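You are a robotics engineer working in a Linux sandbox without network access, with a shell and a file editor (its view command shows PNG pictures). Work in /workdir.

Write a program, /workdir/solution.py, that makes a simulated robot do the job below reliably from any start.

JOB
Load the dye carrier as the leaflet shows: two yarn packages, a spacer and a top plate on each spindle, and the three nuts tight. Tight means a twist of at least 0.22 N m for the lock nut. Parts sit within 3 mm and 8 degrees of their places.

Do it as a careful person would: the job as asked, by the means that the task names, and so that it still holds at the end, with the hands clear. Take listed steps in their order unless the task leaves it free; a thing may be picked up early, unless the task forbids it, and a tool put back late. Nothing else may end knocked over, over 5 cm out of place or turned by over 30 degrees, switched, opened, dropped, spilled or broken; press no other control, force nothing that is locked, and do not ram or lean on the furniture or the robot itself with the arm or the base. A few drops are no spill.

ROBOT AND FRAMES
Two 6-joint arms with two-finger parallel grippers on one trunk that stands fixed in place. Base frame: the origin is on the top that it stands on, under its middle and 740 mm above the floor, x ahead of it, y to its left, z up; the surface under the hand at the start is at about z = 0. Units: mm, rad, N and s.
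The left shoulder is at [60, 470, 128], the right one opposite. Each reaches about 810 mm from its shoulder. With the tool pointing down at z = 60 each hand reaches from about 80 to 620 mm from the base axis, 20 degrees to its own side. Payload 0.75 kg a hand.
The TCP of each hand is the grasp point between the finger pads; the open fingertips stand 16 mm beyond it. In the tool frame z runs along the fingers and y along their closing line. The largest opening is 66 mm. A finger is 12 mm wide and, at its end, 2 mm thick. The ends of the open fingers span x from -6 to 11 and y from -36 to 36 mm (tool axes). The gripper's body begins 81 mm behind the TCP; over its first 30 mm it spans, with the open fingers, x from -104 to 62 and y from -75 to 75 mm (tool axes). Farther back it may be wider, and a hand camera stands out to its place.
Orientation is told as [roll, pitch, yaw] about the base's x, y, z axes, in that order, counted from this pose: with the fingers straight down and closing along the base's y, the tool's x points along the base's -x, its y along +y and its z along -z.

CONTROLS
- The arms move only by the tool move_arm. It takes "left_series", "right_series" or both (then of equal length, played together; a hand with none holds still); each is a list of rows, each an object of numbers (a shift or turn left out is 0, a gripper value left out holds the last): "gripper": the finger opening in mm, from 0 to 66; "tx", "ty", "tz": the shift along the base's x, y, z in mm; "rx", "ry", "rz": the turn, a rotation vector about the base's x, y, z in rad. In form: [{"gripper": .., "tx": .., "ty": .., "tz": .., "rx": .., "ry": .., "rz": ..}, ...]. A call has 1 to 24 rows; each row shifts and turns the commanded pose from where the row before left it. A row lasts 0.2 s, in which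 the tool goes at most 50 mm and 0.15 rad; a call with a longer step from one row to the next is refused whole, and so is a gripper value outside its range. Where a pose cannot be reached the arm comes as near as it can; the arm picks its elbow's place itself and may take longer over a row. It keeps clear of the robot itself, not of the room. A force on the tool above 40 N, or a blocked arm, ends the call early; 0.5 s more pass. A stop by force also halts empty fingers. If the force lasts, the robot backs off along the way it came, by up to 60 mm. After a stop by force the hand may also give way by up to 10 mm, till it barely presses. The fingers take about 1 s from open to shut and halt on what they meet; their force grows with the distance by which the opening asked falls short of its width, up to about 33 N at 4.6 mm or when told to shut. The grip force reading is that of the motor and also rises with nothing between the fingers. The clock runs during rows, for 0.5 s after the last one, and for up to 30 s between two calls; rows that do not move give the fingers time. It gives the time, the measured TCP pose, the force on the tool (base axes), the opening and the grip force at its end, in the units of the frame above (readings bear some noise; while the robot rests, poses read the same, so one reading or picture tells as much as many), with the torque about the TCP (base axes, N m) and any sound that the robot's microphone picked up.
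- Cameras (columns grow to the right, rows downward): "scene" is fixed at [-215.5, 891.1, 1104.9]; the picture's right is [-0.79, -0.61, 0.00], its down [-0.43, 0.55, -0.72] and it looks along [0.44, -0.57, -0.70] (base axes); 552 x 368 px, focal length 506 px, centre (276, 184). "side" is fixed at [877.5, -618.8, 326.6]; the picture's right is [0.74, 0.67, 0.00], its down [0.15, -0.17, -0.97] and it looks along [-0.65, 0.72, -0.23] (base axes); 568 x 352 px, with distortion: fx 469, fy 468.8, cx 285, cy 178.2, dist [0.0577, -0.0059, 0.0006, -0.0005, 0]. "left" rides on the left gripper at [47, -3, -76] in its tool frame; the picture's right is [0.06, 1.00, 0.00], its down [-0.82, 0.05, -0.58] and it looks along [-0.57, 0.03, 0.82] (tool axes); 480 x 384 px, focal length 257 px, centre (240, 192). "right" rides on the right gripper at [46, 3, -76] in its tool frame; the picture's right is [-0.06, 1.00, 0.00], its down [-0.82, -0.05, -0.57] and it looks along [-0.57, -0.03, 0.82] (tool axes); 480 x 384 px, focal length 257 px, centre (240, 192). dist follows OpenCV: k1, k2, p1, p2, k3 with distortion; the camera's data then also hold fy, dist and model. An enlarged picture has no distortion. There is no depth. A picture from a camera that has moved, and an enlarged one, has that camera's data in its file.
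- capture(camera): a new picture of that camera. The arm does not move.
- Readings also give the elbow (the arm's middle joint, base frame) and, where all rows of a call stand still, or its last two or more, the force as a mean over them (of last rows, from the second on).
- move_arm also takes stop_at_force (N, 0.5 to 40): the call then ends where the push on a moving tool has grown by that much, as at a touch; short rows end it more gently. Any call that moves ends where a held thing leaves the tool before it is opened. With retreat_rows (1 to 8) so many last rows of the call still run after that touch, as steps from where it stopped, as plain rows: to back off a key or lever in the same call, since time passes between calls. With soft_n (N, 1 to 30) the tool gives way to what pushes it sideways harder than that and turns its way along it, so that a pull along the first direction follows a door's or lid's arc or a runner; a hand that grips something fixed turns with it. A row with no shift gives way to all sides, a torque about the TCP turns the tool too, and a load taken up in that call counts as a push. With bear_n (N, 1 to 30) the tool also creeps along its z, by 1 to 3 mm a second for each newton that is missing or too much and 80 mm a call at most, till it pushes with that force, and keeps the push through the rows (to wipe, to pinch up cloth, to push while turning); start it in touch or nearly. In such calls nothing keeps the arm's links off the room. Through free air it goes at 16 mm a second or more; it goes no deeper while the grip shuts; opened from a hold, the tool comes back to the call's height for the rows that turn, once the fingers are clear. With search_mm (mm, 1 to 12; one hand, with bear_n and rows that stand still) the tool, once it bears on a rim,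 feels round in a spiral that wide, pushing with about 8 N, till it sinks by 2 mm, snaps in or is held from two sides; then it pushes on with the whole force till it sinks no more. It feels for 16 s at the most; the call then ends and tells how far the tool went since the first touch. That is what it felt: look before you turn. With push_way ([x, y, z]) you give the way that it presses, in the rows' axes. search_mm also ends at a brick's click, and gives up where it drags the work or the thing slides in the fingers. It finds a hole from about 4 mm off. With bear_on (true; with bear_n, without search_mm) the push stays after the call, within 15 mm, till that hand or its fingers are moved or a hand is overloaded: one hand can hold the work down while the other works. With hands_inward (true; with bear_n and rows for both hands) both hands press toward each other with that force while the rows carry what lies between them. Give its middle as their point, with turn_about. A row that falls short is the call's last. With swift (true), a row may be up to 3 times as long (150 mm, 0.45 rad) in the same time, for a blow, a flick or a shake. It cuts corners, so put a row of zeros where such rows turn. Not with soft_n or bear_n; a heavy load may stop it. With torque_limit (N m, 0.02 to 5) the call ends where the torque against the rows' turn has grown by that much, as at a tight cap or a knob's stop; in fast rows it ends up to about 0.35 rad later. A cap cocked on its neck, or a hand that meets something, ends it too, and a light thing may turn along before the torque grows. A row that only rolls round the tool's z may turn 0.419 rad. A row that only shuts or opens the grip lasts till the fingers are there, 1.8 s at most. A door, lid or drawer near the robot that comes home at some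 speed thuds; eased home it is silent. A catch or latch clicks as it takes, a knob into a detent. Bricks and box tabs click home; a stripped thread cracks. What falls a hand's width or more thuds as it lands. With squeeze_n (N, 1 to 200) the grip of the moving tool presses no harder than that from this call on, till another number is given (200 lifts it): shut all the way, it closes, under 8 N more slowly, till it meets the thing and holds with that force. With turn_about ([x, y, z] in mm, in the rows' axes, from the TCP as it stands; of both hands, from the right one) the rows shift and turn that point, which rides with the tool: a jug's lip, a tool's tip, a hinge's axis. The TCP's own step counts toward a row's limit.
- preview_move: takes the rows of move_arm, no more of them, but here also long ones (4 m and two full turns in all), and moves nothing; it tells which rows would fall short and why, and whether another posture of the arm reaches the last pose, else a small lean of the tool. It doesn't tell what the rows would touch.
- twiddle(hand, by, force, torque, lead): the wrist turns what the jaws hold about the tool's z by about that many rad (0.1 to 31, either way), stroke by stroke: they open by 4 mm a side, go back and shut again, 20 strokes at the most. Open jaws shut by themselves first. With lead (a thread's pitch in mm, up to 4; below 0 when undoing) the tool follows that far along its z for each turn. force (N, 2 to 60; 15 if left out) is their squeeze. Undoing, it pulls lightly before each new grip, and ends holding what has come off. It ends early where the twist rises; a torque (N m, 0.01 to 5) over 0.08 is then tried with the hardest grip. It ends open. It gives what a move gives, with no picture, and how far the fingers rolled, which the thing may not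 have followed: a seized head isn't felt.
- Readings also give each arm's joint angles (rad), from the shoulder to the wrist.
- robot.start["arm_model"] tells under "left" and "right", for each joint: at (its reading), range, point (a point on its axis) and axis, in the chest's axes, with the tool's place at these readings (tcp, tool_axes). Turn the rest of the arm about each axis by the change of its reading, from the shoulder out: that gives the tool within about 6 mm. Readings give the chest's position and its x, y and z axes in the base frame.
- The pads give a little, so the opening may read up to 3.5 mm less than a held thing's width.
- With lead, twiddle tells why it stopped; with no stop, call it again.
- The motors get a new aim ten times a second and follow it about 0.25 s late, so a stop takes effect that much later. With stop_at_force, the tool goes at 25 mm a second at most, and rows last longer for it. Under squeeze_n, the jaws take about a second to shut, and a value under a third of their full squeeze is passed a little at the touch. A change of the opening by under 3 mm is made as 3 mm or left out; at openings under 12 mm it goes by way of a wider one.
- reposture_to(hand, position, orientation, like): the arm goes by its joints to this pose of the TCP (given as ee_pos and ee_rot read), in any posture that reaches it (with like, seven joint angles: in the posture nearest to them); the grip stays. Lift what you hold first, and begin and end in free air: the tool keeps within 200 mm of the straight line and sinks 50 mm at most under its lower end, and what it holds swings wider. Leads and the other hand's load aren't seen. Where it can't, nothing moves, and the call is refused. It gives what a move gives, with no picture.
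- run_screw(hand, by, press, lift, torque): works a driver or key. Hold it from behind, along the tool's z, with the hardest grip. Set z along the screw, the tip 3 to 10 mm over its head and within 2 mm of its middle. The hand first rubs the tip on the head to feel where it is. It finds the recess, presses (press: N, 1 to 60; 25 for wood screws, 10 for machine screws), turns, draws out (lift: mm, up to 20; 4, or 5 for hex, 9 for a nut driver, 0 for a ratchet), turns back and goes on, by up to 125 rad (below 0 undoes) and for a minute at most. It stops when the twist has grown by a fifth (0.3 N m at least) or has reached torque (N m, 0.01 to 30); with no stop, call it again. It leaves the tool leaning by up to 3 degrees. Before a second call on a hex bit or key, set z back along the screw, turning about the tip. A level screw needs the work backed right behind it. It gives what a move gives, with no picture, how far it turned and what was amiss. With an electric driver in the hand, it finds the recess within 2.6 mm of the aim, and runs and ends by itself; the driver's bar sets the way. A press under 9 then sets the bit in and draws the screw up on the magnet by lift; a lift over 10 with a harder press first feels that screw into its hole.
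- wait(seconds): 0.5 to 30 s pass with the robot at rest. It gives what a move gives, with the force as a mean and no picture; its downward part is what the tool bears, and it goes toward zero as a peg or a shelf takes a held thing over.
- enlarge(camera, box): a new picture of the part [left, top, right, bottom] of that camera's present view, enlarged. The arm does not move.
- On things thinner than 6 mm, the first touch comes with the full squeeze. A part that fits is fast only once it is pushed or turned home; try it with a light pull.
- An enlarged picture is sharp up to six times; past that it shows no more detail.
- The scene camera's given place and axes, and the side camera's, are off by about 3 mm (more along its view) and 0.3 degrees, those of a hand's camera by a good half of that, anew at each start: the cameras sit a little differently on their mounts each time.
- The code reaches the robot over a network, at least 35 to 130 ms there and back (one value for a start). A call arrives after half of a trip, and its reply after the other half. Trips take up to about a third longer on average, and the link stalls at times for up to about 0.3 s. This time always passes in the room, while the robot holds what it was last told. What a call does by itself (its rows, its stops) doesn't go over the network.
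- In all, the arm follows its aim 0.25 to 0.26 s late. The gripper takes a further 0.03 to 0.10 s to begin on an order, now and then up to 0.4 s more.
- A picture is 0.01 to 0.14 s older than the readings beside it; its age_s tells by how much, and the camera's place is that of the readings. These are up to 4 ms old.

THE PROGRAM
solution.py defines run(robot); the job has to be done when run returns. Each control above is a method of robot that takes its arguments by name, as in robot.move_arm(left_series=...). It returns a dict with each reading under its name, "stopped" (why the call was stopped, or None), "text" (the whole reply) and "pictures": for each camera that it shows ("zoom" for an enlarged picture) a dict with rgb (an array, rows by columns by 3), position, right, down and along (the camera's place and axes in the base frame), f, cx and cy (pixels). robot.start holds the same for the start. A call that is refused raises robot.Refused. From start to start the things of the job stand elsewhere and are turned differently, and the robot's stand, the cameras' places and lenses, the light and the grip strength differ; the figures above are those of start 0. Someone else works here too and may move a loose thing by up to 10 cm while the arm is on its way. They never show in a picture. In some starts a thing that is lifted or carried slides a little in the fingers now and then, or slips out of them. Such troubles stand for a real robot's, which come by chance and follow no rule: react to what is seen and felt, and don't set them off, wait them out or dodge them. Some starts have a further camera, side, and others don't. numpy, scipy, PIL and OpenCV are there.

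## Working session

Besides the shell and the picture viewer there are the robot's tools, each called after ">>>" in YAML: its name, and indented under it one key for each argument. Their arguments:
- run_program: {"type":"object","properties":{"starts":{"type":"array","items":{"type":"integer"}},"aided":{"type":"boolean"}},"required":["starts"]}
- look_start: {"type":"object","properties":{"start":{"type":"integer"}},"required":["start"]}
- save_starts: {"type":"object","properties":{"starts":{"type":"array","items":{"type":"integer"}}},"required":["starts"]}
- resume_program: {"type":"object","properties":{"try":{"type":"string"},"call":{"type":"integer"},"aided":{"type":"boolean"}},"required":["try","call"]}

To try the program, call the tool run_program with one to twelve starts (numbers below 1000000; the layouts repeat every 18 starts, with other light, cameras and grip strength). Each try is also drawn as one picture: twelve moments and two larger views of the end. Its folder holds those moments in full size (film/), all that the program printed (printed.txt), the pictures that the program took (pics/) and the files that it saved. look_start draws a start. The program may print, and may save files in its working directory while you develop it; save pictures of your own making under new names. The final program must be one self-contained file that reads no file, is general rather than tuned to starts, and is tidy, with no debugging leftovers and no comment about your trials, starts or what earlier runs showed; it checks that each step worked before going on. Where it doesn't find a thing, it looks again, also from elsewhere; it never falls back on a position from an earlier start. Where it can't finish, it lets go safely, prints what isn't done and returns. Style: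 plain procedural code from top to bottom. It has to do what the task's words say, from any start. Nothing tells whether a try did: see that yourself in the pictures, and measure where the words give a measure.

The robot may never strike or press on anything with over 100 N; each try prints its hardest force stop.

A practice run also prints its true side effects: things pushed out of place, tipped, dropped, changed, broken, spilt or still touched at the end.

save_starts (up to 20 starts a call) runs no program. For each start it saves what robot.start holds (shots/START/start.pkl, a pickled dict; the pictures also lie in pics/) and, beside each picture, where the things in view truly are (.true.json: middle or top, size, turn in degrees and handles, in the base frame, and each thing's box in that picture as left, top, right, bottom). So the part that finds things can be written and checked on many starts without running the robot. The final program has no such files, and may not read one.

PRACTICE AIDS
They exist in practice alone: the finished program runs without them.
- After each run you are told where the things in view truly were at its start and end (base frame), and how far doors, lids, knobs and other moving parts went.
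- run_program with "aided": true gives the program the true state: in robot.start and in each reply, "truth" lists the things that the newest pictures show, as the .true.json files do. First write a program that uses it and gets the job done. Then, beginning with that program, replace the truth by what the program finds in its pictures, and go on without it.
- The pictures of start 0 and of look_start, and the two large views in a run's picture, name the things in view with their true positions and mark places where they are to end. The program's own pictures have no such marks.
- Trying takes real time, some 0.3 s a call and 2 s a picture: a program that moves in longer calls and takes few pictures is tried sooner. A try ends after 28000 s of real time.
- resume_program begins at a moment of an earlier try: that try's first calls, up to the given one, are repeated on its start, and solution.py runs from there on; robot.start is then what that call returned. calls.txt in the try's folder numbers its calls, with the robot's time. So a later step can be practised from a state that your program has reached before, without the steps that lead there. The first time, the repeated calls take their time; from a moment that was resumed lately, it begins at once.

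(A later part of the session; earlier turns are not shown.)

```bash
cd /workdir && cat src/p4_measure.py src/p5_job.py
```

```text
# ---------------------------------------------------------------- keeping track of things

def look(robot, hand, box=None):
    if box is None:
        return make_view(hand, robot.capture(camera=hand)['pictures'][hand])
    return make_view(hand, robot.enlarge(camera=hand, box=box)['pictures']['zoom'])


def settle(robot):
    take_readings(robot.wait(seconds=0.5))


def shows(view, point):
    return sample(view['free'], project(view, point[None])).min() == 1


def set_carrier(middle, yaw):
    WORLD['carrier'] = (middle, yaw)
    WORLD['spindles'] = (middle + spindle_offsets(yaw))[:, :2]


def fit_near(views, part, shifts):
    return max((fit_part(views, part['kind'], part['top'], part['axis'], shift, shift, 0.03 + 0.025 * shift)
                for shift in shifts), key=lambda fit: fit['quality'])


def fit_loose_part(views, part, shifts):
    """A part is taken to stand flat unless a lean fits the pictures clearly better."""
    leaning = fit_near(views, part, shifts)
    flat = fit_part(views, part['kind'], leaning['top'], UP, 1.5, 2, 0.003)
    note('   flat', flat['quality'], leaning['quality'], leaning['axis'])
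    return leaning if leaning['quality'] > flat['quality'] + (0.06 if part['kind'] == 'nut' else 0.02) else flat


def map_loose_parts(views, seen):
    """Keep the best attested parts of each kind, as many as the carrier still lacks."""
    found = []
    for group in clusters(sum(seen, [])):
        top = np.median([sighted_place(sighting) for sighting in group], axis=0)
        if norm((top - WORLD['carrier'][0])[:2]) > CARRIER_RADIUS:
            showing = [view for view in views if shows(view, top)] or [group[0][0]]
            part = fit_loose_part(showing, {'kind': group[0][1], 'top': top, 'axis': UP}, (3,))
            found.append((part['quality'] * min(len(group), 3), part))
            note('  seen', part['kind'], len(group), part['top'], part['axis'], part['quality'])
    ranked = [part for _, part in sorted(found, key=lambda entry: -entry[0]) if part['quality'] > 0.3]
    WORLD['loose'] = [part for kind in ORDER
                      for part in [part for part in ranked if part['kind'] == kind][:missing(kind)]]


def map_table(views):
    """Note where the cloth lies, where the trays' rims run and which spots of the table are bare."""
    cell, corner = 4, np.array([40, -660])
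    grid = np.stack(np.broadcast_arrays(np.arange(corner[0], 620.0, cell)[:, None],
                                        np.arange(corner[1], 660, cell), 8), axis=-1)
    looks = cloth = tray = 0
    for view in views:
        red, green, blue = view['rgb'].transpose(2, 0, 1)
        pixels = project(view, grid)
        looks += sample(view['free'], pixels)
        cloth += sample(view['free'] * ((green > 1.4 * red + 5) & (green > 0.85 * blue)), pixels)
        tray += sample(view['free'] * (blue > 1.3 * np.maximum(red, green)), pixels)
    cloth, tray = cloth > 0.6 * looks + 0.1, np.uint8(tray > 0.4 * looks + 0.1)
    rims = []
    for contour in cv2.findContours(tray, cv2.RETR_EXTERNAL, cv2.CHAIN_APPROX_SIMPLE)[0]:
        if cv2.contourArea(contour) * cell ** 2 > 150 ** 2:
            box = corner + cell * cv2.boxPoints(cv2.minAreaRect(contour))[:, ::-1]
            rims += [(x, y, 3, 12) for a, b in zip(box, np.roll(box, 1, axis=0)) for x, y in np.linspace(a, b, 60)]
    bare = cv2.erode(np.uint8((looks > 0.9) & ~cloth & (tray == 0)), np.ones((25, 25))) > 0
    WORLD['rims'] = np.reshape(rims, (-1, 4))
    WORLD['clutter'] = [(x, y, 15, 60) for x, y, _ in grid[::4, ::4][cloth[::4, ::4]]]
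    WORLD['bare'] = grid[::4, ::4][bare[::4, ::4]][:, :2]


def confirmed(view, part, least_quality):
    """Do the edges and the colour of the part's top agree with the picture?"""
    image, _, outer = colour_rings(view, part['kind'])[0]
    pixels = project(view, circle(part['top'], part['axis'], min(outer - 1, 17), 36))
    free = sample(view['free'], pixels)
    note('  fit', part['kind'], part['top'], part['axis'], part['quality'], (sample(image, pixels) * free).sum() / max(free.sum(), 8))
    return part['quality'] > least_quality and (sample(image, pixels) * free).sum() > 0.5 * max(free.sum(), 8)


def held_part(hand):
    """The part in the hand, placed in the base frame."""
    tcp, axes = tool_pose(hand)
    held = ARM[hand]['held']
    return {'kind': held['kind'], 'top': tcp + axes @ held['top'], 'axis': axes @ held['axis']}


def held_bottom(hand):
    part = held_part(hand)
    return part['top'] - HEIGHT[part['kind']] * part['axis']


def measure_held(view, shifts=(1.5, 5)):
    """Find how the part sits in the fingers now. False if it isn't seen there."""
    hand, (tcp, axes) = view['hand'], view['tool']
    fit = fit_near([view], held_part(hand), shifts)
    if not confirmed(view, fit, 0.28):
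        return False
    ARM[hand]['held'].update(top=axes.T @ (fit['top'] - tcp), axis=axes.T @ fit['axis'])
    return True


def only(view, free):
    return dict(view, free=free, edges=edge_fields(view['rgb'], free))


def past_held_part(view):
    """The view with the held part blanked out."""
    part = held_part(view['hand'])
    rims = np.vstack([circle(part['top'] - depth * part['axis'], part['axis'], radius + 1, 24)
                      for radius, *depths in PROFILE[part['kind']] for depth in depths])
    hull = cv2.convexHull(project(view, rims).astype(np.int32))
    return only(view, cv2.fillConvexPoly(view['free'].copy(), hull, 0))


def track_carrier(view):
    """Correct the carrier's place from a picture. False if it isn't seen near where it was."""
    middle, yaw, quality = fit_carrier([view], *WORLD['carrier'], shift=3)
    note('  carrier', middle - WORLD['carrier'][0], np.degrees(yaw - WORLD['carrier'][1]), quality)
    if quality > 0.28:
        set_carrier(middle, yaw)
    return quality > 0.28


def tip_through_bore(view, index):
    """Where the spindle's tip is seen through the bore of the held part, or None."""
    part = held_part(view['hand'])
    window = view['free'].copy()
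    for depth in (1, HEIGHT[part['kind']] - 1):
        rim = circle(part['top'] - depth * part['axis'], part['axis'], BORE[part['kind']] - 0.3, 40)
        window *= cv2.fillConvexPoly(np.zeros_like(window), np.round(project(view, rim)).astype(np.int32), 1)
    through = [only(view, window)]
    below = [part_shape(kind, z=top - SPINDLE_TIP) for kind, top in WORLD['stacks'][index].items()][-1:]
    expected = np.r_[WORLD['spindles'][index], SPINDLE_TIP]
    tip = fit_shape(through, joined([TIP] + below), expected, np.eye(3), [2, 2, 2, 0.005, 0.005, 0], 400)[0]
    rings = ([], [(0, 0, 0, 4), (0, 0, -1, 5)])
    _, _, quality, share = fit_shape(through, rings, tip, np.eye(3), [0.2, 0.2, 1, 0, 0, 0], 80)
    note('  tip', tip - expected, quality, share)
    return tip if quality > 0.3 and share > 0.25 else None


# ---------------------------------------------------------------- looking round
# Poses for either hand: x, distance to its own side, z, heading toward the middle and tilt in degrees.

SURVEY = [(210, 320, 260, 0, -15), (290, 270, 290, -60, -35), (360, 390, 290, -60, -35),
          (310, 90, 320, -75, -25), (160, 150, 320, -90, -35), (310, 290, 260, -135, -35)]
PARKED = (250, 470, 260, 0, 0)


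def posture(hand, pose, shift=(0, 0)):
    x, y, z, heading, tilt = pose
    side = np.sign(ARM[hand]['shoulder'][1])
    axes = about_z(-side * np.radians(heading)) @ about_y(np.pi - np.radians(tilt))
    return inverse(hand, np.array([x + shift[0], side * (y + shift[1]), z], float), axes)


def park(robot, hand):
    goal = posture(hand, PARKED)
    return np.abs(true_joints(hand) - goal).max() < 0.15 or travel(robot, hand, goal)


def survey(robot):
    """Pictures of the table from each empty hand; every new survey is taken from other places."""
    shift = [(0, 0), (35, 25), (25, -30), (-10, 45)][WORLD['surveys'] % 4]
    WORLD['surveys'] += 1
    views = []
    for hand, other in (HANDS[::-1], HANDS):
        if not ARM[hand]['held'] and park(robot, other):
            if ARM[hand]['opening'] < 62:
                set_fingers(robot, hand, 66)
            for pose in SURVEY:
                if travel(robot, hand, posture(hand, pose, shift)):
                    settle(robot)
                    views.append(look(robot, hand))
    return views


def first_survey(robot):
    views = [make_view(hand, robot.start['pictures'][hand]) for hand in HANDS]
    seen = [sight_parts(view) for view in views]
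    for _ in range(3):
        more = survey(robot)
        views, seen = views + more, seen + [sight_parts(view) for view in more]
        carrier = calibrate(views, seen)
        if carrier:
            set_carrier(*carrier)
            map_loose_parts(views, seen)
            map_table(views)
            note('cal', *[(np.degrees(arm['offsets']), arm['mount'][:3], arm['backlash']) for arm in ARM.values()])
            note('carrier', carrier, len(WORLD['clutter']), len(WORLD['bare']))
            return True
    return False


def survey_again(robot):
    """Find the carrier anew, and the loose parts too if both hands are free to look."""
    views = survey(robot)
    if views:
        middle, yaw, quality = find_carrier(views, WORLD['carrier'][1] + np.radians(np.arange(-58, 60, 2)))
        note('again', middle, yaw, quality)
        if quality > 0.2:
            set_carrier(middle, yaw)
        if len({view['hand'] for view in views}) == 2:
            map_loose_parts(views, [sight_parts(view) for view in views])


# ---------------------------------------------------------------- moving a part

def holds(hand):
    held = ARM[hand]['held']
    return bool(held) and abs(ARM[hand]['opening'] - GRIP_WIDTH[held['kind']]) < 3


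def let_go(robot, hand, kind, height):
    """Open the fingers and take the hand straight up to that height."""
    set_fingers(robot, hand, max(OPENING[kind], min(ARM[hand]['opening'] + 10, 66)))
    ARM[hand]['held'] = None
    tcp = tool_pose(hand)[0]
    glide(robot, hand, np.r_[tcp[:2], max(height, tcp[2] + 15)])


def pick_up(robot, hand, part, grip, heading):
    """Take a loose part. Gives 'done', 'again' to try from another side, or 'gone' if it isn't there."""
    kind = part['kind']
    part.setdefault('shunned', []).append(heading)
    if not travel(robot, hand, inverse(hand, *pose_over_part(grip, part, heading, *BESIDE_PART))):
        return 'again'
    if ARM[hand]['opening'] < 62:
        set_fingers(robot, hand, 66)
    views = []
    for shifts, height, opening in (((2, 5), 27, None), ((1.5,), 0, OPENING[kind])):
        views.append(look(robot, hand))
        fit = fit_loose_part(views, part, shifts)
        if not confirmed(views[-1], fit, 0.3):
            glide(robot, hand, *pose_over_part(grip, part, heading, LIFT))
            return 'gone'
        part.update(fit)
        tcp, axes = pose_over_part(grip, part, heading, height)
        if posture_cost(hand, inverse(hand, tcp, axes)) == np.inf:
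            return 'again'
        glide(robot, hand, tcp, axes, step=30 if height else 9, opening=opening)
    note('  at', tool_pose(hand)[0] - tcp)
    if 2.6 < norm(tool_pose(hand)[0] - tcp) < 6:
        glide(robot, hand, tcp, axes, free=False)
        note('  at', tool_pose(hand)[0] - tcp)
    if norm(tool_pose(hand)[0] - tcp) < 3.5:
        set_fingers(robot, hand, 0)
        ARM[hand]['held'] = dict(grip)
        note('  width', ARM[hand]['opening'])
    if not holds(hand):
        let_go(robot, hand, kind, tcp[2] + LIFT)
        return 'again'
    WORLD['loose'] = [other for other in WORLD['loose'] if other is not part]
    glide(robot, hand, tcp + LIFT * UP, axes, step=20)
    if holds(hand) and measure_held(look(robot, hand)):
        return 'done'
    if holds(hand):
        glide(robot, hand, tcp, axes, step=12, free=False)
    let_go(robot, hand, kind, tcp[2] + LIFT)
    return 'gone'


def put_down(robot, hand):
    """Stand the held part on a bare spot of the table and let go."""
    grip, shoulder, cylinders = ARM[hand]['held'], ARM[hand]['shoulder'][:2], obstacles()
    kind, fingers = grip['kind'], finger_points(66)
    spots = sorted(WORLD['bare'], key=lambda spot: norm(spot - (250, 0.5 * shoulder[1])))
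    for spot in [spot for spot in spots if gap(np.r_[spot, 0][None], cylinders) > 55]:
        for swerve in (0.3, -0.3, 0.8, -0.8):
            heading = np.arctan2(*(spot - shoulder)[::-1]) + swerve
            tcp, axes = pose_holding(grip, np.r_[spot, HEIGHT[kind] + 1], heading)
            way = [inverse(hand, tcp + height * UP, axes) for height in (0, LIFT)]
            if all(posture_cost(hand, q) < 10 and clearance(hand, q, cylinders, fingers) > 3 for q in way):
                if travel(robot, hand, way[1]):
                    glide(robot, hand, tcp, axes, step=12, free=False)
                    let_go(robot, hand, kind, tcp[2] + LIFT)
                    WORLD['loose'].append({'kind': kind, 'top': np.r_[spot, HEIGHT[kind]], 'axis': UP})
                    return True
    return False


def line_up(robot, hand, index, heading):
    """From beside the spindle, bring the held part's bore over its tip. False if either isn't seen."""
    view, sides = look(robot, hand), None
    if not (holds(hand) and measure_held(view) and track_carrier(past_held_part(view))):
        return False
    u, v = np.clip(project(view, held_part(hand)['top']), (90, 72), (390, 312)).astype(int).tolist()
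    for attempt in range(6):
        sides = creep(robot, hand, *pose_over_spindle(ARM[hand]['held'], index, heading, HOVER), sides)
        view = look(robot, hand, [u - 90, v - 72, u + 90, v + 72])
        if not (holds(hand) and (measure_held(view, (1,)) or measure_held(view))):
            return False
        tip = tip_through_bore(view, index)
        if tip is not None:
            middle, yaw = WORLD['carrier']
            set_carrier(middle + np.r_[tip[:2] - WORLD['spindles'][index], 0], yaw)
        part = held_part(hand)
        miss = norm(held_bottom(hand)[:2] - WORLD['spindles'][index])
        skew = norm(part['axis'][:2]) * HEIGHT[part['kind']]
        note('  miss', held_bottom(hand) - np.r_[WORLD['spindles'][index], SPINDLE_TIP], np.degrees(norm(part['axis'][:2])))
        if miss < 0.8 + 0.15 * attempt and skew < 1 + 0.2 * attempt:
            break
    return True


def thread_on(robot, hand, index):
    """Lower the held part over the spindle's tip, and draw back if it lands on the tip instead."""
    (tcp, axes), bottom = tool_pose(hand), held_bottom(hand)
    aim = np.r_[WORLD['spindles'][index], SPINDLE_TIP - (10 if ARM[hand]['held']['kind'] == 'nut' else 12)]
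    glide(robot, hand, np.r_[tcp[:2], tcp[2] + aim[2] - bottom[2]], axes, step=5, free=False)
    note('  entry', held_bottom(hand) - aim, ARM[hand]['force'])
    if holds(hand) and measure_held(look(robot, hand)) and held_bottom(hand)[2] < SPINDLE_TIP - 5:
        note('  entry', held_bottom(hand) - aim)
        return True
    glide(robot, hand, tcp + 5 * UP, axes)
    return False


def lower_and_release(robot, hand, height):
    part = held_part(hand)
    tcp, axes = tool_pose(hand)
    way_down = part['top'][2] - height - 1
    if way_down > 2:
        glide(robot, hand, tcp - way_down * UP, axes, step=9, free=False)
        note('  low', tool_pose(hand)[0] - tcp + way_down * UP, ARM[hand]['force'], ARM[hand]['opening'])
    let_go(robot, hand, part['kind'], SPINDLE_TIP + 35)


def check_seated(robot, hand, kind, index):
    """Look down the spindle: is the part in its place? This also keeps track of the carrier."""
    view = look(robot, hand)
    WORLD['stacks'][index][kind] = SEATED_TOP[kind]
    track_carrier(view)
    seat = np.r_[WORLD['spindles'][index], SEATED_TOP[kind]]
    fit = fit_near([view], {'kind': kind, 'top': seat, 'axis': UP}, (1.5, 4))
    if confirmed(view, fit, 0.25) and abs(fit['top'][2] - seat[2]) < 6:
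        return True
    del WORLD['stacks'][index][kind]
    return False


def place(robot, hand, index):
    """Put the held part on a spindle. False if it is lost, has to be gripped anew or isn't seated."""
    kind, shunned = ARM[hand]['held']['kind'], []
    for _ in range(5):
        cost, heading, height = plan_release(hand, ARM[hand]['held'], index, shunned)
        note(' release', cost, heading, height)
        if cost == np.inf or not holds(hand):
            break
        beside = pose_over_spindle(ARM[hand]['held'], index, heading, *BESIDE_SPINDLE)
        if not travel(robot, hand, inverse(hand, *beside)):
            shunned.append(heading)
        elif line_up(robot, hand, index, heading):
            if thread_on(robot, hand, index):
                lower_and_release(robot, hand, height)
                return check_seated(robot, hand, kind, index)
        elif holds(hand):
            survey_again(robot)
            park(robot, HANDS[hand == 'left'])
    if not (holds(hand) and put_down(robot, hand)):
        set_fingers(robot, hand, 66)
        ARM[hand]['held'] = None
    return False


def load_part(robot, kind, index):
    for _ in range(7):
        cost, hand, part, grip, heading = plan_transfer(kind, index)
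        note('LOAD', kind, index, cost, hand, part and part['top'], grip and np.degrees(np.arcsin(grip['axis'][0])), heading)
        outcome = 'gone'
        if hand and park(robot, HANDS[hand == 'left']):
            outcome = pick_up(robot, hand, part, grip, heading)
        note(' pick', outcome)
        if outcome == 'done' and place(robot, hand, index):
            return True
        if outcome != 'again':
            survey_again(robot)
    return False
```

```bash
cd /workdir && cat src/p6_nuts.py src/p7_run.py src/x_log.py src/x_tight.py; cut -c1-200 src/x_state.py; cat dv.py rd.py mkresume.py
```

```text
# ---------------------------------------------------------------- tightening the nuts
# Where the hand can stand upright over a nut, the wrist rolls right round. Farther out the hand has
# to lean; it then swings about the nut's axis in shorter strokes, so that the pads need not slip.

NUT_HOME = 174.5
FULL_ROLL = 2.9
AIMED_TWIST = 0.38


def turning_pose(plan, swing):
    """The joint vector with the nut's knurl between the pads and the hand swung round by `swing`, or None."""
    index, tilt, heading = plan['index'], plan['tilt'], plan['heading']
    if plan['span'] < FULL_ROLL:
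        tilt, heading = np.arcsin(np.sin(tilt) / np.cos(swing)), heading + swing
    axes = about_z(heading) @ about_y(np.pi - tilt)
    knurl = np.r_[WORLD['spindles'][index], WORLD['stacks'][index]['nut'] - 5]
    q = inverse(plan['hand'], knurl - 6 * axes[:, 2], axes)
    return q if q is None or plan['span'] < FULL_ROLL else np.r_[q[:5], -swing]


def plan_turning(index):
    """The most upright way to turn a nut, or None."""
    cylinders, fingers = obstacles(), finger_points(OPENING['nut'])
    cylinders = cylinders[np.hypot(*(cylinders[:, :2] - WORLD['spindles'][index]).T) > 1]
    best = (np.inf, None)
    for tilt in np.radians([0, 1.5, 3, *range(6, 38, 2)]):
        span = FULL_ROLL if tilt < 0.06 else np.arctan(0.33 / np.sin(tilt))
        for hand in HANDS:
            for heading in np.radians(np.arange(0, 360 if tilt else 1, 10)):
                plan = {'hand': hand, 'index': index, 'tilt': tilt, 'heading': heading, 'span': span}
                way = [turning_pose(plan, swing) for swing in np.linspace(-span, span, 9)]
                cost = 100 * tilt + 0.5 * max(posture_cost(hand, q) for q in way)
                if (cost < best[0] and np.abs(np.diff(way, axis=0)).max() < 1
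                        and all(clearance(hand, q, cylinders, fingers) > 10 for q in way)):
                    best = (cost, plan)
    return best[1]


def measure_nut(view, index):
    """Find the carrier and how high the nut stands on its spindle. False if either isn't seen."""
    if not track_carrier(view):
        return False
    stack = WORLD['stacks'][index]
    top = np.r_[WORLD['spindles'][index], stack['nut']]
    fit = max((fit_part([view], 'nut', top, UP, 0.4, rise, 0.003) for rise in (1.5, 5)), key=lambda fit: fit['quality'])
    if not confirmed(view, fit, 0.3):
        return False
    stack['nut'] = fit['top'][2]
    return True


def reach_nut(robot, plan):
    """Bring the open fingers down round the nut, swung back for a stroke."""
    hand = plan['hand']
    if not travel(robot, hand, raised(hand, turning_pose(plan, plan['span']), 245)):
        return False
    set_fingers(robot, hand, 66)
    for back, step in ((24, 30), (0, 9)):
        seen = measure_nut(look(robot, hand), plan['index'])
        q = turning_pose(plan, plan['span'])
        if not seen or q is None:
            return False
        tcp, axes = forward(hand, q)[:2]
        glide(robot, hand, tcp - back * axes[:, 2], axes, step)
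    plan.update(trim=np.zeros(6), swing=plan['span'])
    return True


def roll_wrist(robot, plan, q, opening, **options):
    """Set the fingers, ease the command toward the joint vector q and roll the tool to q's last angle.

    Rolling shakes the joints out of their friction, so the command makes up for the sag alone.
    """
    hand = plan['hand']
    arm, goal = ARM[hand], reading_for(hand, q)
    neutral = command_for(hand, goal, np.zeros(6))
    plan['trim'] = np.clip(plan['trim'] + 0.3 * (goal - arm['joints']), -DEAD_BAND, DEAD_BAND)
    command = np.r_[(neutral + plan['trim'])[:5], arm['command'][5]]
    rows = [{'gripper': opening}] + rows_between(forward(hand, arm['command']), forward(hand, command))
    count = int(abs(neutral[5] - command[5]) / 0.41) + 1
    spin = forward(hand, command)[1][:, 2] * (neutral[5] - command[5]) / count
    rows += [dict(zip(('rx', 'ry', 'rz'), spin.tolist()))] * count
    reply = take_readings(robot.move_arm(**{hand + '_series': rows}, **options))
    return finish_move(robot, hand, reply, np.r_[command[:5], neutral[5]], np.zeros(6))


def stroke(robot, plan, swing, opening, **options):
    """Set the fingers and turn the hand about the nut as far as `swing`. False if it is stopped on the way."""
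    hand = plan['hand']
    path = [turning_pose(plan, angle) for angle in joint_line(plan['swing'], swing, 0.12)]
    if any(q is None for q in path):
        return False
    if plan['span'] == FULL_ROLL:
        arrived = roll_wrist(robot, plan, path[-1], opening, **options)
    else:
        arrived = follow(robot, hand, path, opening > 0, opening, **options)
        closing = tool_pose(hand)[1][:, 1]
        swing = wrapped(np.arctan2(-closing[0], closing[1]) - plan['heading'])
    plan['swing'] = np.clip(swing, -plan['span'], plan['span'])
    note('  stroke', swing, nut_offset(plan), twist(hand), ARM[hand]['force'], ARM[hand]['opening'])
    return arrived


def nut_offset(plan):
    """How far the nut is from its place between the pads, along the tool's axes."""
    tcp, axes = tool_pose(plan['hand'])
    knurl = np.r_[WORLD['spindles'][plan['index']], WORLD['stacks'][plan['index']]['nut'] - 5]
    return (knurl - tcp) @ axes - (0, 0, 6)


def centre_on_nut(robot, plan):
    """Look at the nut and make sure that the open fingers stand round it."""
    if not measure_nut(look(robot, plan['hand']), plan['index']):
        return False
    for allowed in ((2.5, 3.5, 5), (3, 4, 5.5), (3.5, 5, 6)):
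        q = turning_pose(plan, plan['swing'])
        note('  offset', nut_offset(plan), truth(robot))
        if (np.abs(nut_offset(plan)) < allowed).all():
            return True
        if q is not None and norm(nut_offset(plan)) < 12:
            glide(robot, plan['hand'], *forward(plan['hand'], q)[:2], free=False)
    return False


def twist(hand):
    """The torque that the hand puts on the nut: the mean of the reading about z and of the wrist roll's own."""
    torque, along = ARM[hand]['torque'], tool_pose(hand)[1][:, 2]
    return (torque[2] + torque @ along / along[2]) / 2


def pull_tight(robot, plan):
    """With the hardest grip, turn the nut about its own axis in small steps. True if it bears the twist."""
    hand, twists = plan['hand'], []
    arm = ARM[hand]
    set_fingers(robot, hand, 0)
    while len(twists) < 10 and max(twists, default=0) < AIMED_TWIST and abs(arm['opening'] - GRIP_WIDTH['nut']) < 2:
        tcp, axes = forward(hand, arm['command'])[:2]
        command = inverse(hand, tcp, about_z(-0.03) @ axes, arm['command'])
        if command is None:
            break
        reply = take_readings(robot.move_arm(**{hand + '_series': [{'rz': -0.03}]}))
        if not finish_move(robot, hand, reply, command, np.zeros(6)):
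            break
        twists.append(twist(hand))
        plan['swing'] -= 0.03
        note('  twist', twists[-1], arm['torque'], arm['force'], arm['opening'], nut_offset(plan))
    return max(twists, default=0) >= AIMED_TWIST or sum(value > 0.3 for value in twists) > 2


def screw_down(robot, plan):
    """Run the nut down stroke by stroke and pull it tight. False if the hand has to come at it anew."""
    for _ in range(int(30 / plan['span']) + 2):
        if not centre_on_nut(robot, plan):
            return False
        if not stroke(robot, plan, -plan['span'], 0, squeeze_n=20, torque_limit=0.17):
            stroke(robot, plan, 0.15, OPENING['nut'])
            if not centre_on_nut(robot, plan):
                return False
            if WORLD['stacks'][plan['index']]['nut'] < NUT_HOME + 2 and pull_tight(robot, plan):
                return True
        stroke(robot, plan, plan['span'], OPENING['nut'])
    return False


def tighten(robot, index):
    for _ in range(5):
        plan = plan_turning(index)
        note('TIGHTEN', plan)
        if plan and park(robot, HANDS[plan['hand'] == 'left']) and reach_nut(robot, plan):
            tight = screw_down(robot, plan)
            let_go(robot, plan['hand'], 'nut', SPINDLE_TIP + 40)
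            if tight:
                return True
            if measure_nut(look(robot, plan['hand']), index):
                continue
        survey_again(robot)
    return False


# ---------------------------------------------------------------- the job

def do_job(robot):
    """Gives what is left undone, or None."""
    if not first_survey(robot):
        return 'the carrier and its parts were not found'
    for kind in ORDER:
        for index in range(3):
            if not load_part(robot, kind, index):
                return f'{missing(kind)} {kind} and all that comes after it'
    return None


def run(robot):
    WORLD.update(stacks=[{}, {}, {}], loose=[], clutter=[], bare=[], rims=np.zeros((0, 4)),
                 spindles=None, surveys=0)
    for hand in HANDS:
        set_up_arm(robot.start, hand)
    undone = do_job(robot)
    for hand in HANDS:
        park(robot, hand)
    print('Not done: ' + undone if undone else 'The carrier is loaded and the three nuts are tight.')


import time, pickle, copy, traceback
np.set_printoptions(suppress=True,linewidth=250,precision=2)
class Log:
    def __init__(s,robot):
        s.r=robot; s.log=[('start',{},robot.start)]; s.start=robot.start; s.Refused=robot.Refused; s.t=0; s.states={}
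    def __getattr__(s,n):
        def f(**k):
            r=getattr(s.r,n)(**k); s.log.append((n,k,r)); s.t=r.get('t') or s.t
            if n=='capture': s.states[len(s.log)-1]=copy.deepcopy((ARM,WORLD))
            return r
        return f
    def save(s):
        pickle.dump(s.log,open('log.pkl','wb'));pickle.dump(s.states,open('states.pkl','wb'))
LOG=[]
def note(*a):
    print('%3d %3.0f'%(len(LOG[0].log)-1,LOG[0].t) if LOG else '',*['%.2f'%x if isinstance(x,(float,np.floating)) else x for x in a],flush=True)
def truth(robot):
    for n,k,r in robot.log[::-1]:
        if 'truth' in r: return [(t['name'][:4],t['centre'],t['yaw']) for t in r['truth'] if 'carrier' in t['name'] or ('nut' in t['name'] and t['centre'][2]>100)]
real_run=run
def run(robot):
    robot=Log(robot);LOG[:]=[robot]
    try: real_run(robot)
    except Exception: traceback.print_exc(file=__import__('sys').stdout)
    finally: robot.save();print('cpu',time.process_time())

def run(robot):
    restore(robot)
    index=[bool(s) for s in WORLD['stacks']].index(True)
    WORLD['stacks'][index]['nut']=184
    print(tighten(robot,index))
    print('.\n'*40)
STATES='eJzEnXdcFMff+FFR0ViwxxosUSwRVOzAraiooERAREWl3cFRr99xdxycvZHYMBqjBo29a4xRoxz2msQolpigaGLv3ajoMzN7u0/2M7tneP74/fy+Xrnv2/fs7uzMZ2Y+M4dqd1/g0aaCG/5ly/fO+8i3S49YnT5eq+/mmz9sSIWp+YMYWxyv3dMVSfp8/P8q

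def restore(robot):
    import pickle,base64,zlib
    S=pickle.loads(zlib.decompress(base64.b64decode(STATES)))
    r=robot.wait(seconds=0.5)
    key=min(S,key=lambda k:sum(np.abs(np.array(r[h+'_joint angles'])[MOVING_JOINTS]*S[k][1][h]['signs']-S[k][1][h]['joints']).sum() for h in HANDS))
    t,a,w=S[key];ARM.update(a);WORLD.update(w);take_readings(r);print('restored',key)
    WORLD['stacks']=[s if isinstance(s,dict) else {k:SEATED_TOP[k] for k in s} for s in WORLD['stacks']]
    return key
import pickle,time,sys,glob
import numpy as np
from rd import load,sheet
src=''.join(open(f'/workdir/src/{f}').read() for f in sorted(__import__('os').listdir('/workdir/src')) if f.startswith('p'))
note=lambda *a:print(*a) if VERB else None
VERB=0
exec(compile(src,'all','exec'),globals())
np.set_printoptions(suppress=True,linewidth=200,precision=2)
NAMES={'cotton':'cotton','spacer':'spacer','polyester':'polyester','plate':'top plate','nut':'nut'}
SURV=['011_start18']+[f'012_start{s}' for s in (19,20,21,22,23,25,26,28)]
SURV2=[f'013_start{s}' for s in (20,21,22,28)]
def replay(run,cal=None,only=None):
    L=load(run);st=L[0][2];views=[]
    for h in HANDS:
        set_up_arm(st,h)
        if cal: ARM[h].update(cal[h])
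    WORLD.update(stacks=[{},{},{}],loose=[],spindles=None,clutter=[],bare=[],rims=np.zeros((0,4)),surveys=0)
    truth=st.get('truth')
    for i,(n,k,r) in enumerate(L):
        if 'left_joint angles' in r: take_readings(r)
        truth=r.get('truth',truth)
        if only is not None and i not in only: continue
        for c,p in r.get('pictures',{}).items():
            h=k.get('camera',c)
            if h in HANDS:
                v=make_view(h,p);v['call']=i;v['truth']=truth;v['opening']=ARM[h]['opening'];views.append(v)
    return views
def alltruth(views):
    d={}
    for v in views:
        for t in v['truth'] or []: d[(t['name'],tuple(t['centre']))]=t
    return list(d.values())
def tops(T,kind): return np.array([np.array(t['centre'])+[0,0,HEIGHT[kind]/2] for t in T if NAMES[kind] in t['name']])
def overlay(v,shape,place,frame,im=None,s=1,col=(0,255,0)):
    if im is None: im=cv2.resize(v['rgb'],None,fx=s,fy=s,interpolation=cv2.INTER_CUBIC).clip(0,255).astype(np.uint8)
    P,_=outline(shape,(v['eye']-place)@frame)
    for u in (project(v,P@frame.T+place)+.5)*s-.5:
        if abs(u).max()<5000: cv2.circle(im,tuple(int(x) for x in np.round(u*16)),12,col,-1,cv2.LINE_AA,4)
    return im
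def crop(im,u,h):
    return cv2.getRectSubPix(im,(2*h,2*h),(float(u[0]),float(u[1])))
import copy
def at(run,i,cache={}):
    """restore ARM/WORLD at capture i (or enlarge following) and give the view"""
    if run not in cache: cache[run]=(load(run),pickle.load(open(f'runs/{run}/states.pkl','rb')))
    L,S=cache[run];j=max(k for k in S if k<=i);a,w=copy.deepcopy(S[j])
    ARM.clear();ARM.update(a);WORLD.clear();WORLD.update(w);WORLD['stacks']=[s if isinstance(s,dict) else {k:SEATED_TOP[k] for k in s} for s in WORLD['stacks']]
    n,k,r=L[i];v=make_view(k['camera'],list(r['pictures'].values())[0]);v['call']=i
    v['truth']=r.get('truth');return v
def raw(run,i,cache={}):
    if run not in cache: cache[run]=load(run)
    return list(cache[run][i][2]['pictures'].values())[0]['rgb']
import pickle,sys
import numpy as np
from PIL import Image
def load(run): return pickle.load(open(f'runs/{run}/log.pkl','rb'))
def sheet(ims,name,cols=4,scale=1.0):
    ims=[Image.fromarray(np.asarray(i).astype('uint8')) if not isinstance(i,Image.Image) else i for i in ims]
    if scale!=1: ims=[i.resize((int(i.width*scale),int(i.height*scale)),Image.LANCZOS) for i in ims]
    w=max(i.width for i in ims);h=max(i.height for i in ims)
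    W=Image.new('RGB',(w*cols,h*((len(ims)+cols-1)//cols)))
    for k,i in enumerate(ims): W.paste(i,((k%cols)*w,(k//cols)*h))
    W.save(f'v/{name}.png')
"""usage: mkresume.py run call  -> src/x_state.py with ARM/WORLD as at that capture (several pairs allowed; picked by the robot's time)"""
import sys,pickle,base64,zlib
out={}
for run,call in zip(sys.argv[1::2],sys.argv[2::2]):
    S=pickle.load(open(f'runs/{run}/states.pkl','rb'));L=pickle.load(open(f'runs/{run}/log.pkl','rb'))
    call=int(call);a,w=S[call]
    t=[r.get('t') for n,k,r in L[:call+1] if r.get('t') is not None][-1]
    out[(run,call)]=(t,a,w)
    print(run,call,t,w['stacks'])
open('src/x_state.py','w').write('STATES=%r\n'%base64.b64encode(zlib.compress(pickle.dumps(out))).decode()+'''
def restore(robot):
    import pickle,base64,zlib
    S=pickle.loads(zlib.decompress(base64.b64decode(STATES)))
    r=robot.wait(seconds=0.5)
    key=min(S,key=lambda k:sum(np.abs(np.array(r[h+'_joint angles'])[MOVING_JOINTS]*S[k][1][h]['signs']-S[k][1][h]['joints']).sum() for h in HANDS))
    t,a,w=S[key];ARM.update(a);WORLD.update(w);take_readings(r);print('restored',key)
    WORLD['stacks']=[s if isinstance(s,dict) else {k:SEATED_TOP[k] for k in s} for s in WORLD['stacks']]
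    return key
''')
```

```bash
cd /workdir && ls runs && ls runs/021* && cut -c1-220 runs/021*/printed.txt | tail -120
```

```text
002_start6
003_start6
004_start6
005_start5
005_start6
006_start6
007_start6
008_start6
009_start6
010_start18
010_start19
010_start20
010_start21
010_start22
010_start23
010_start25
010_start26
010_start28
010_start30
010_start32
010_start33
011_start18
012_start19
012_start20
012_start21
012_start22
012_start23
012_start25
012_start26
012_start28
013_start20
013_start21
013_start22
013_start28
014_start18
015_start18
016_start18
016_start23
016_start30
016_start33
017_start18
018_start18
019_start33
020_start33
021_start33
calls.txt
film
film.png
log.pkl
pics
printed.txt
solution.py
states.pkl
165 544   seen spacer 4 [ 424.3  -335.17   13.98] [0. 0. 1.] 0.59
165 544    flat 0.59 0.59 [0.07 0.02 1.  ]
165 544   seen nut 4 [ 187.71 -299.84   14.79] [0. 0. 1.] 0.59
165 544    flat 0.57 0.57 [-0.01  0.01  1.  ]
165 544   seen cotton 4 [446.97 178.5   64.8 ] [-0.  0.  1.] 0.57
165 544    flat 0.54 0.55 [ 0.01 -0.02  1.  ]
165 544   seen polyester 4 [209.6  394.91  43.68] [ 0. -0.  1.] 0.54
165 544    flat 0.60 0.60 [0.03 0.01 1.  ]
165 544   seen plate 3 [ 506.6  -332.11   18.18] [ 0. -0.  1.] 0.60
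165 544    flat 0.63 0.64 [0.03 0.   1.  ]
165 544   seen plate 2 [ 504.35 -252.4    17.34] [0. 0. 1.] 0.63
165 544    flat 0.48 0.48 [-0.11  0.12  0.99]
165 544   seen plate 1 [209.81 394.47  44.42] [-0. -0.  1.] 0.48
165 544 TIGHTEN {'hand': 'right', 'index': 2, 'tilt': np.float64(0.4188790204786391), 'heading': np.float64(0.8726646259971648), 'span': np.float64(0.6816148963552024)}
169 580   carrier [1.06 3.1  0.  ] 0.04 0.42
169 580   fit nut [492.92  -9.69 176.2 ] [0. 0. 1.] 0.56 0.97
171 583   carrier [-0.51  0.42  0.  ] -0.26 0.44
171 583   fit nut [492.42  -9.47 176.5 ] [-0.  0.  1.] 0.38 0.94
173 585   carrier [ 0.09 -0.8   0.  ] 0.02 0.42
173 585   fit nut [492.41 -10.   176.31] [0. 0. 1.] 0.33 0.97
173 585   offset [-2.28  0.04 -3.13] [('dye ', [426.0, -21.0, 90.0], -93.0), ('lock', [484.0, -25.0, 170.0], 93.0)]
174 590   stroke -0.69 [-4.71  2.69 -7.56] 0.06 [  2.1  -0.8 -10.4] 26.60
175 594   stroke 0.68 [-1.63  0.46 -0.95] -0.05 [-9.3 -5.9 -2.3] 41.50
176 594   carrier [0.09 0.77 0.  ] -0.38 0.44
176 594   fit nut [492.72  -9.89 176.16] [ 0. -0.  1.] 0.37 0.97
176 594   offset [-1.88  0.39 -0.63] [('dye ', [426.0, -22.0, 90.0], -93.0), ('lock', [484.0, -25.0, 170.0], 19.0)]
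177 599   stroke -0.69 [-1.97  3.1  -3.08] -0.00 [2.1 2.7 4.7] 28.60
178 603   stroke 0.68 [-0.74  0.23 -0.29] -0.07 [-7.9 -4.5 -2. ] 41.70
179 603   carrier [-0.26 -0.49  0.  ] -0.15 0.43
179 603   fit nut [492.68 -10.26 175.76] [0. 0. 1.] 0.34 0.94
179 603   offset [ 0.02  0.48 -0.29] [('dye ', [426.0, -22.0, 90.0], -93.0), ('lock', [484.0, -25.0, 169.0], -58.0)]
180 608   stroke -0.69 [-0.37  2.02 -0.73] 0.04 [ 4.6  3.9 -3.7] 28.80
181 612   stroke 0.67 [0.48 0.23 0.4 ] -0.07 [-3.2 -2.1  0.6] 41.90
182 612   carrier [-0.21 -0.69  0.  ] 0.01 0.42
182 612   fit nut [492.36 -11.17 175.15] [ 0. -0.  1.] 0.36 0.95
182 612   offset [1.39 0.43 0.57] [('dye ', [426.0, -22.0, 90.0], -93.0), ('lock', [484.0, -25.0, 169.0], -138.0)]
183 616   stroke -0.69 [0.33 2.61 0.13] 0.02 [ 0.6 -3.2 -9.5] 29.20
184 620   stroke 0.68 [ 0.72 -0.23  0.99] -0.03 [-5.9 -4.3 -0.9] 42.10
185 620   carrier [0.16 0.71 0.  ] -0.04 0.45
185 620   fit nut [492.5  -10.56 175.02] [ 0. -0.  1.] 0.38 0.90
185 620   offset [ 0.22 -0.37  1.45] [('dye ', [426.0, -22.0, 90.0], -94.0), ('lock', [484.0, -26.0, 169.0], 148.0)]
186 625   stroke -0.69 [-0.13  3.17 -0.49] 0.05 [ -2.   -4.2 -10.4] 28.60
187 629   stroke 0.69 [-0.74 -0.15 -0.46] -0.04 [-7.9 -5.5 -3.1] 41.70
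188 629   carrier [-0.1 -0.1  0. ] -0.07 0.44
188 629   fit nut [492.63 -10.55 174.7 ] [0. 0. 1.] 0.36 0.87
188 629   offset [-0.43 -0.05 -0.28] [('dye ', [426.0, -22.0, 90.0], -94.0), ('lock', [484.0, -26.0, 168.0], 69.0)]
189 634   stroke -0.68 [-1.12  2.53 -1.3 ] 0.02 [ 4.6  2.2 -5.3] 28.60
190 638   stroke 0.68 [-1.08  0.13 -1.09] -0.04 [-9.5 -7.3 -4.1] 41.70
191 638   carrier [ 0.16 -0.18  0.  ] 0.02 0.43
191 638   fit nut [492.53 -10.81 174.57] [-0.  0.  1.] 0.37 0.91
191 638   offset [-0.87 -0.04 -1.07] [('dye ', [426.0, -22.0, 90.0], -94.0), ('lock', [484.0, -26.0, 168.0], -4.0)]
192 643   stroke -0.69 [-1.43  2.07 -1.32] 0.05 [ 2.9  0.  -4.5] 29.20
193 647   stroke 0.68 [-0.75  0.39 -0.59] -0.05 [-9.1 -7.3 -2.7] 42.10
194 647   carrier [-0.01  0.32  0.  ] 0.01 0.44
194 647   fit nut [492.59 -10.4  174.2 ] [0. 0. 1.] 0.34 0.84
194 647   offset [-0.83  0.4  -0.11] [('dye ', [426.0, -22.0, 90.0], -94.0), ('lock', [484.0, -26.0, 168.0], -80.0)]
195 652   stroke -0.69 [-0.03  3.29 -0.71] -0.02 [ 3.3  2.7 -0.2] 28.60
196 655   stroke 0.68 [-0.06  0.14  0.03] -0.00 [-9.8 -7.8 -3.6] 41.70
197 655   carrier [0.02 0.05 0.  ] -0.05 0.44
197 655   fit nut [492.84 -10.49 173.95] [0. 0. 1.] 0.34 0.89
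197 655   offset [0.07 0.12 0.24] [('dye ', [426.0, -22.0, 90.0], -94.0), ('lock', [484.0, -26.0, 168.0], -157.0)]
198 662 STOP right stopped in row 10 (right hand): the torque grew by the amount asked; the commanded pose is now the measured one []
199 663   stroke -0.25 [-0.44  1.31 -1.71] 0.07 [-2.1 -3.7 -2.9] 28.90
200 665   stroke 0.15 [-1.05 -1.11 -1.66] -0.05 [-5.7 -5.3 -1.9] 41.90
201 665   carrier [-0.06 -1.09  0.  ] -0.52 0.38
201 665   fit nut [492.26 -12.13 172.82] [ 0. -0.  1.] 0.38 0.93
201 665   offset [ 0.71 -1.87 -1.21] [('dye ', [426.0, -22.0, 90.0], -94.0), ('lock', [484.0, -26.0, 167.0], 162.0)]
203 668   twist 0.32 [ 0.06 -0.25  0.28] [-8.4 -8.7 -0.1] 28.50 [ 0.33  0.16 -1.37]
204 668   twist 0.28 [-0.03 -0.22  0.24] [-6.4 -7.5 -0.3] 28.50 [ 0.72  0.23 -1.03]
205 669   twist 0.30 [-0.17 -0.03  0.27] [-1.  -1.5  6.7] 28.50 [ 0.17 -0.11 -1.37]
206 670   twist 0.29 [-0.19 -0.02  0.26] [ 1.1 -1.1 10.3] 28.50 [ 0.07  0.95 -1.83]
207 671   twist 0.30 [-0.24 -0.06  0.26] [ 0.7 -0.8  7.2] 28.30 [ 0.47  0.93 -1.89]
208 672   twist 0.28 [-0.24 -0.02  0.24] [ 3.5  2.1 11.4] 28.30 [ 0.47  1.14 -1.96]
209 672   twist 0.32 [ 0.08 -0.12  0.31] [-3.9 -5.   0.1] 28.50 [ 0.91  0.77 -2.37]
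210 673   twist 0.32 [ 0.09 -0.15  0.31] [-3.8 -4.8  0.1] 28.50 [ 1.06  0.19 -1.82]
211 674   twist 0.33 [-0.06  0.02  0.32] [ 0.5 -1.   4. ] 28.50 [ 0.92  1.05 -1.21]
212 675   twist 0.28 [ 0.08 -0.14  0.27] [-3.6 -5.4 -0.4] 28.50 [ 1.43  1.05 -1.22]
True
.
.
.
.
.
.
.
.
.
.
.
.
.
.
.
.
.
.
.
.
.
.
.
.
.
.
.
.
.
.
.
.
.
.
.
.
.
.
.
.

cpu 103.062273011
```

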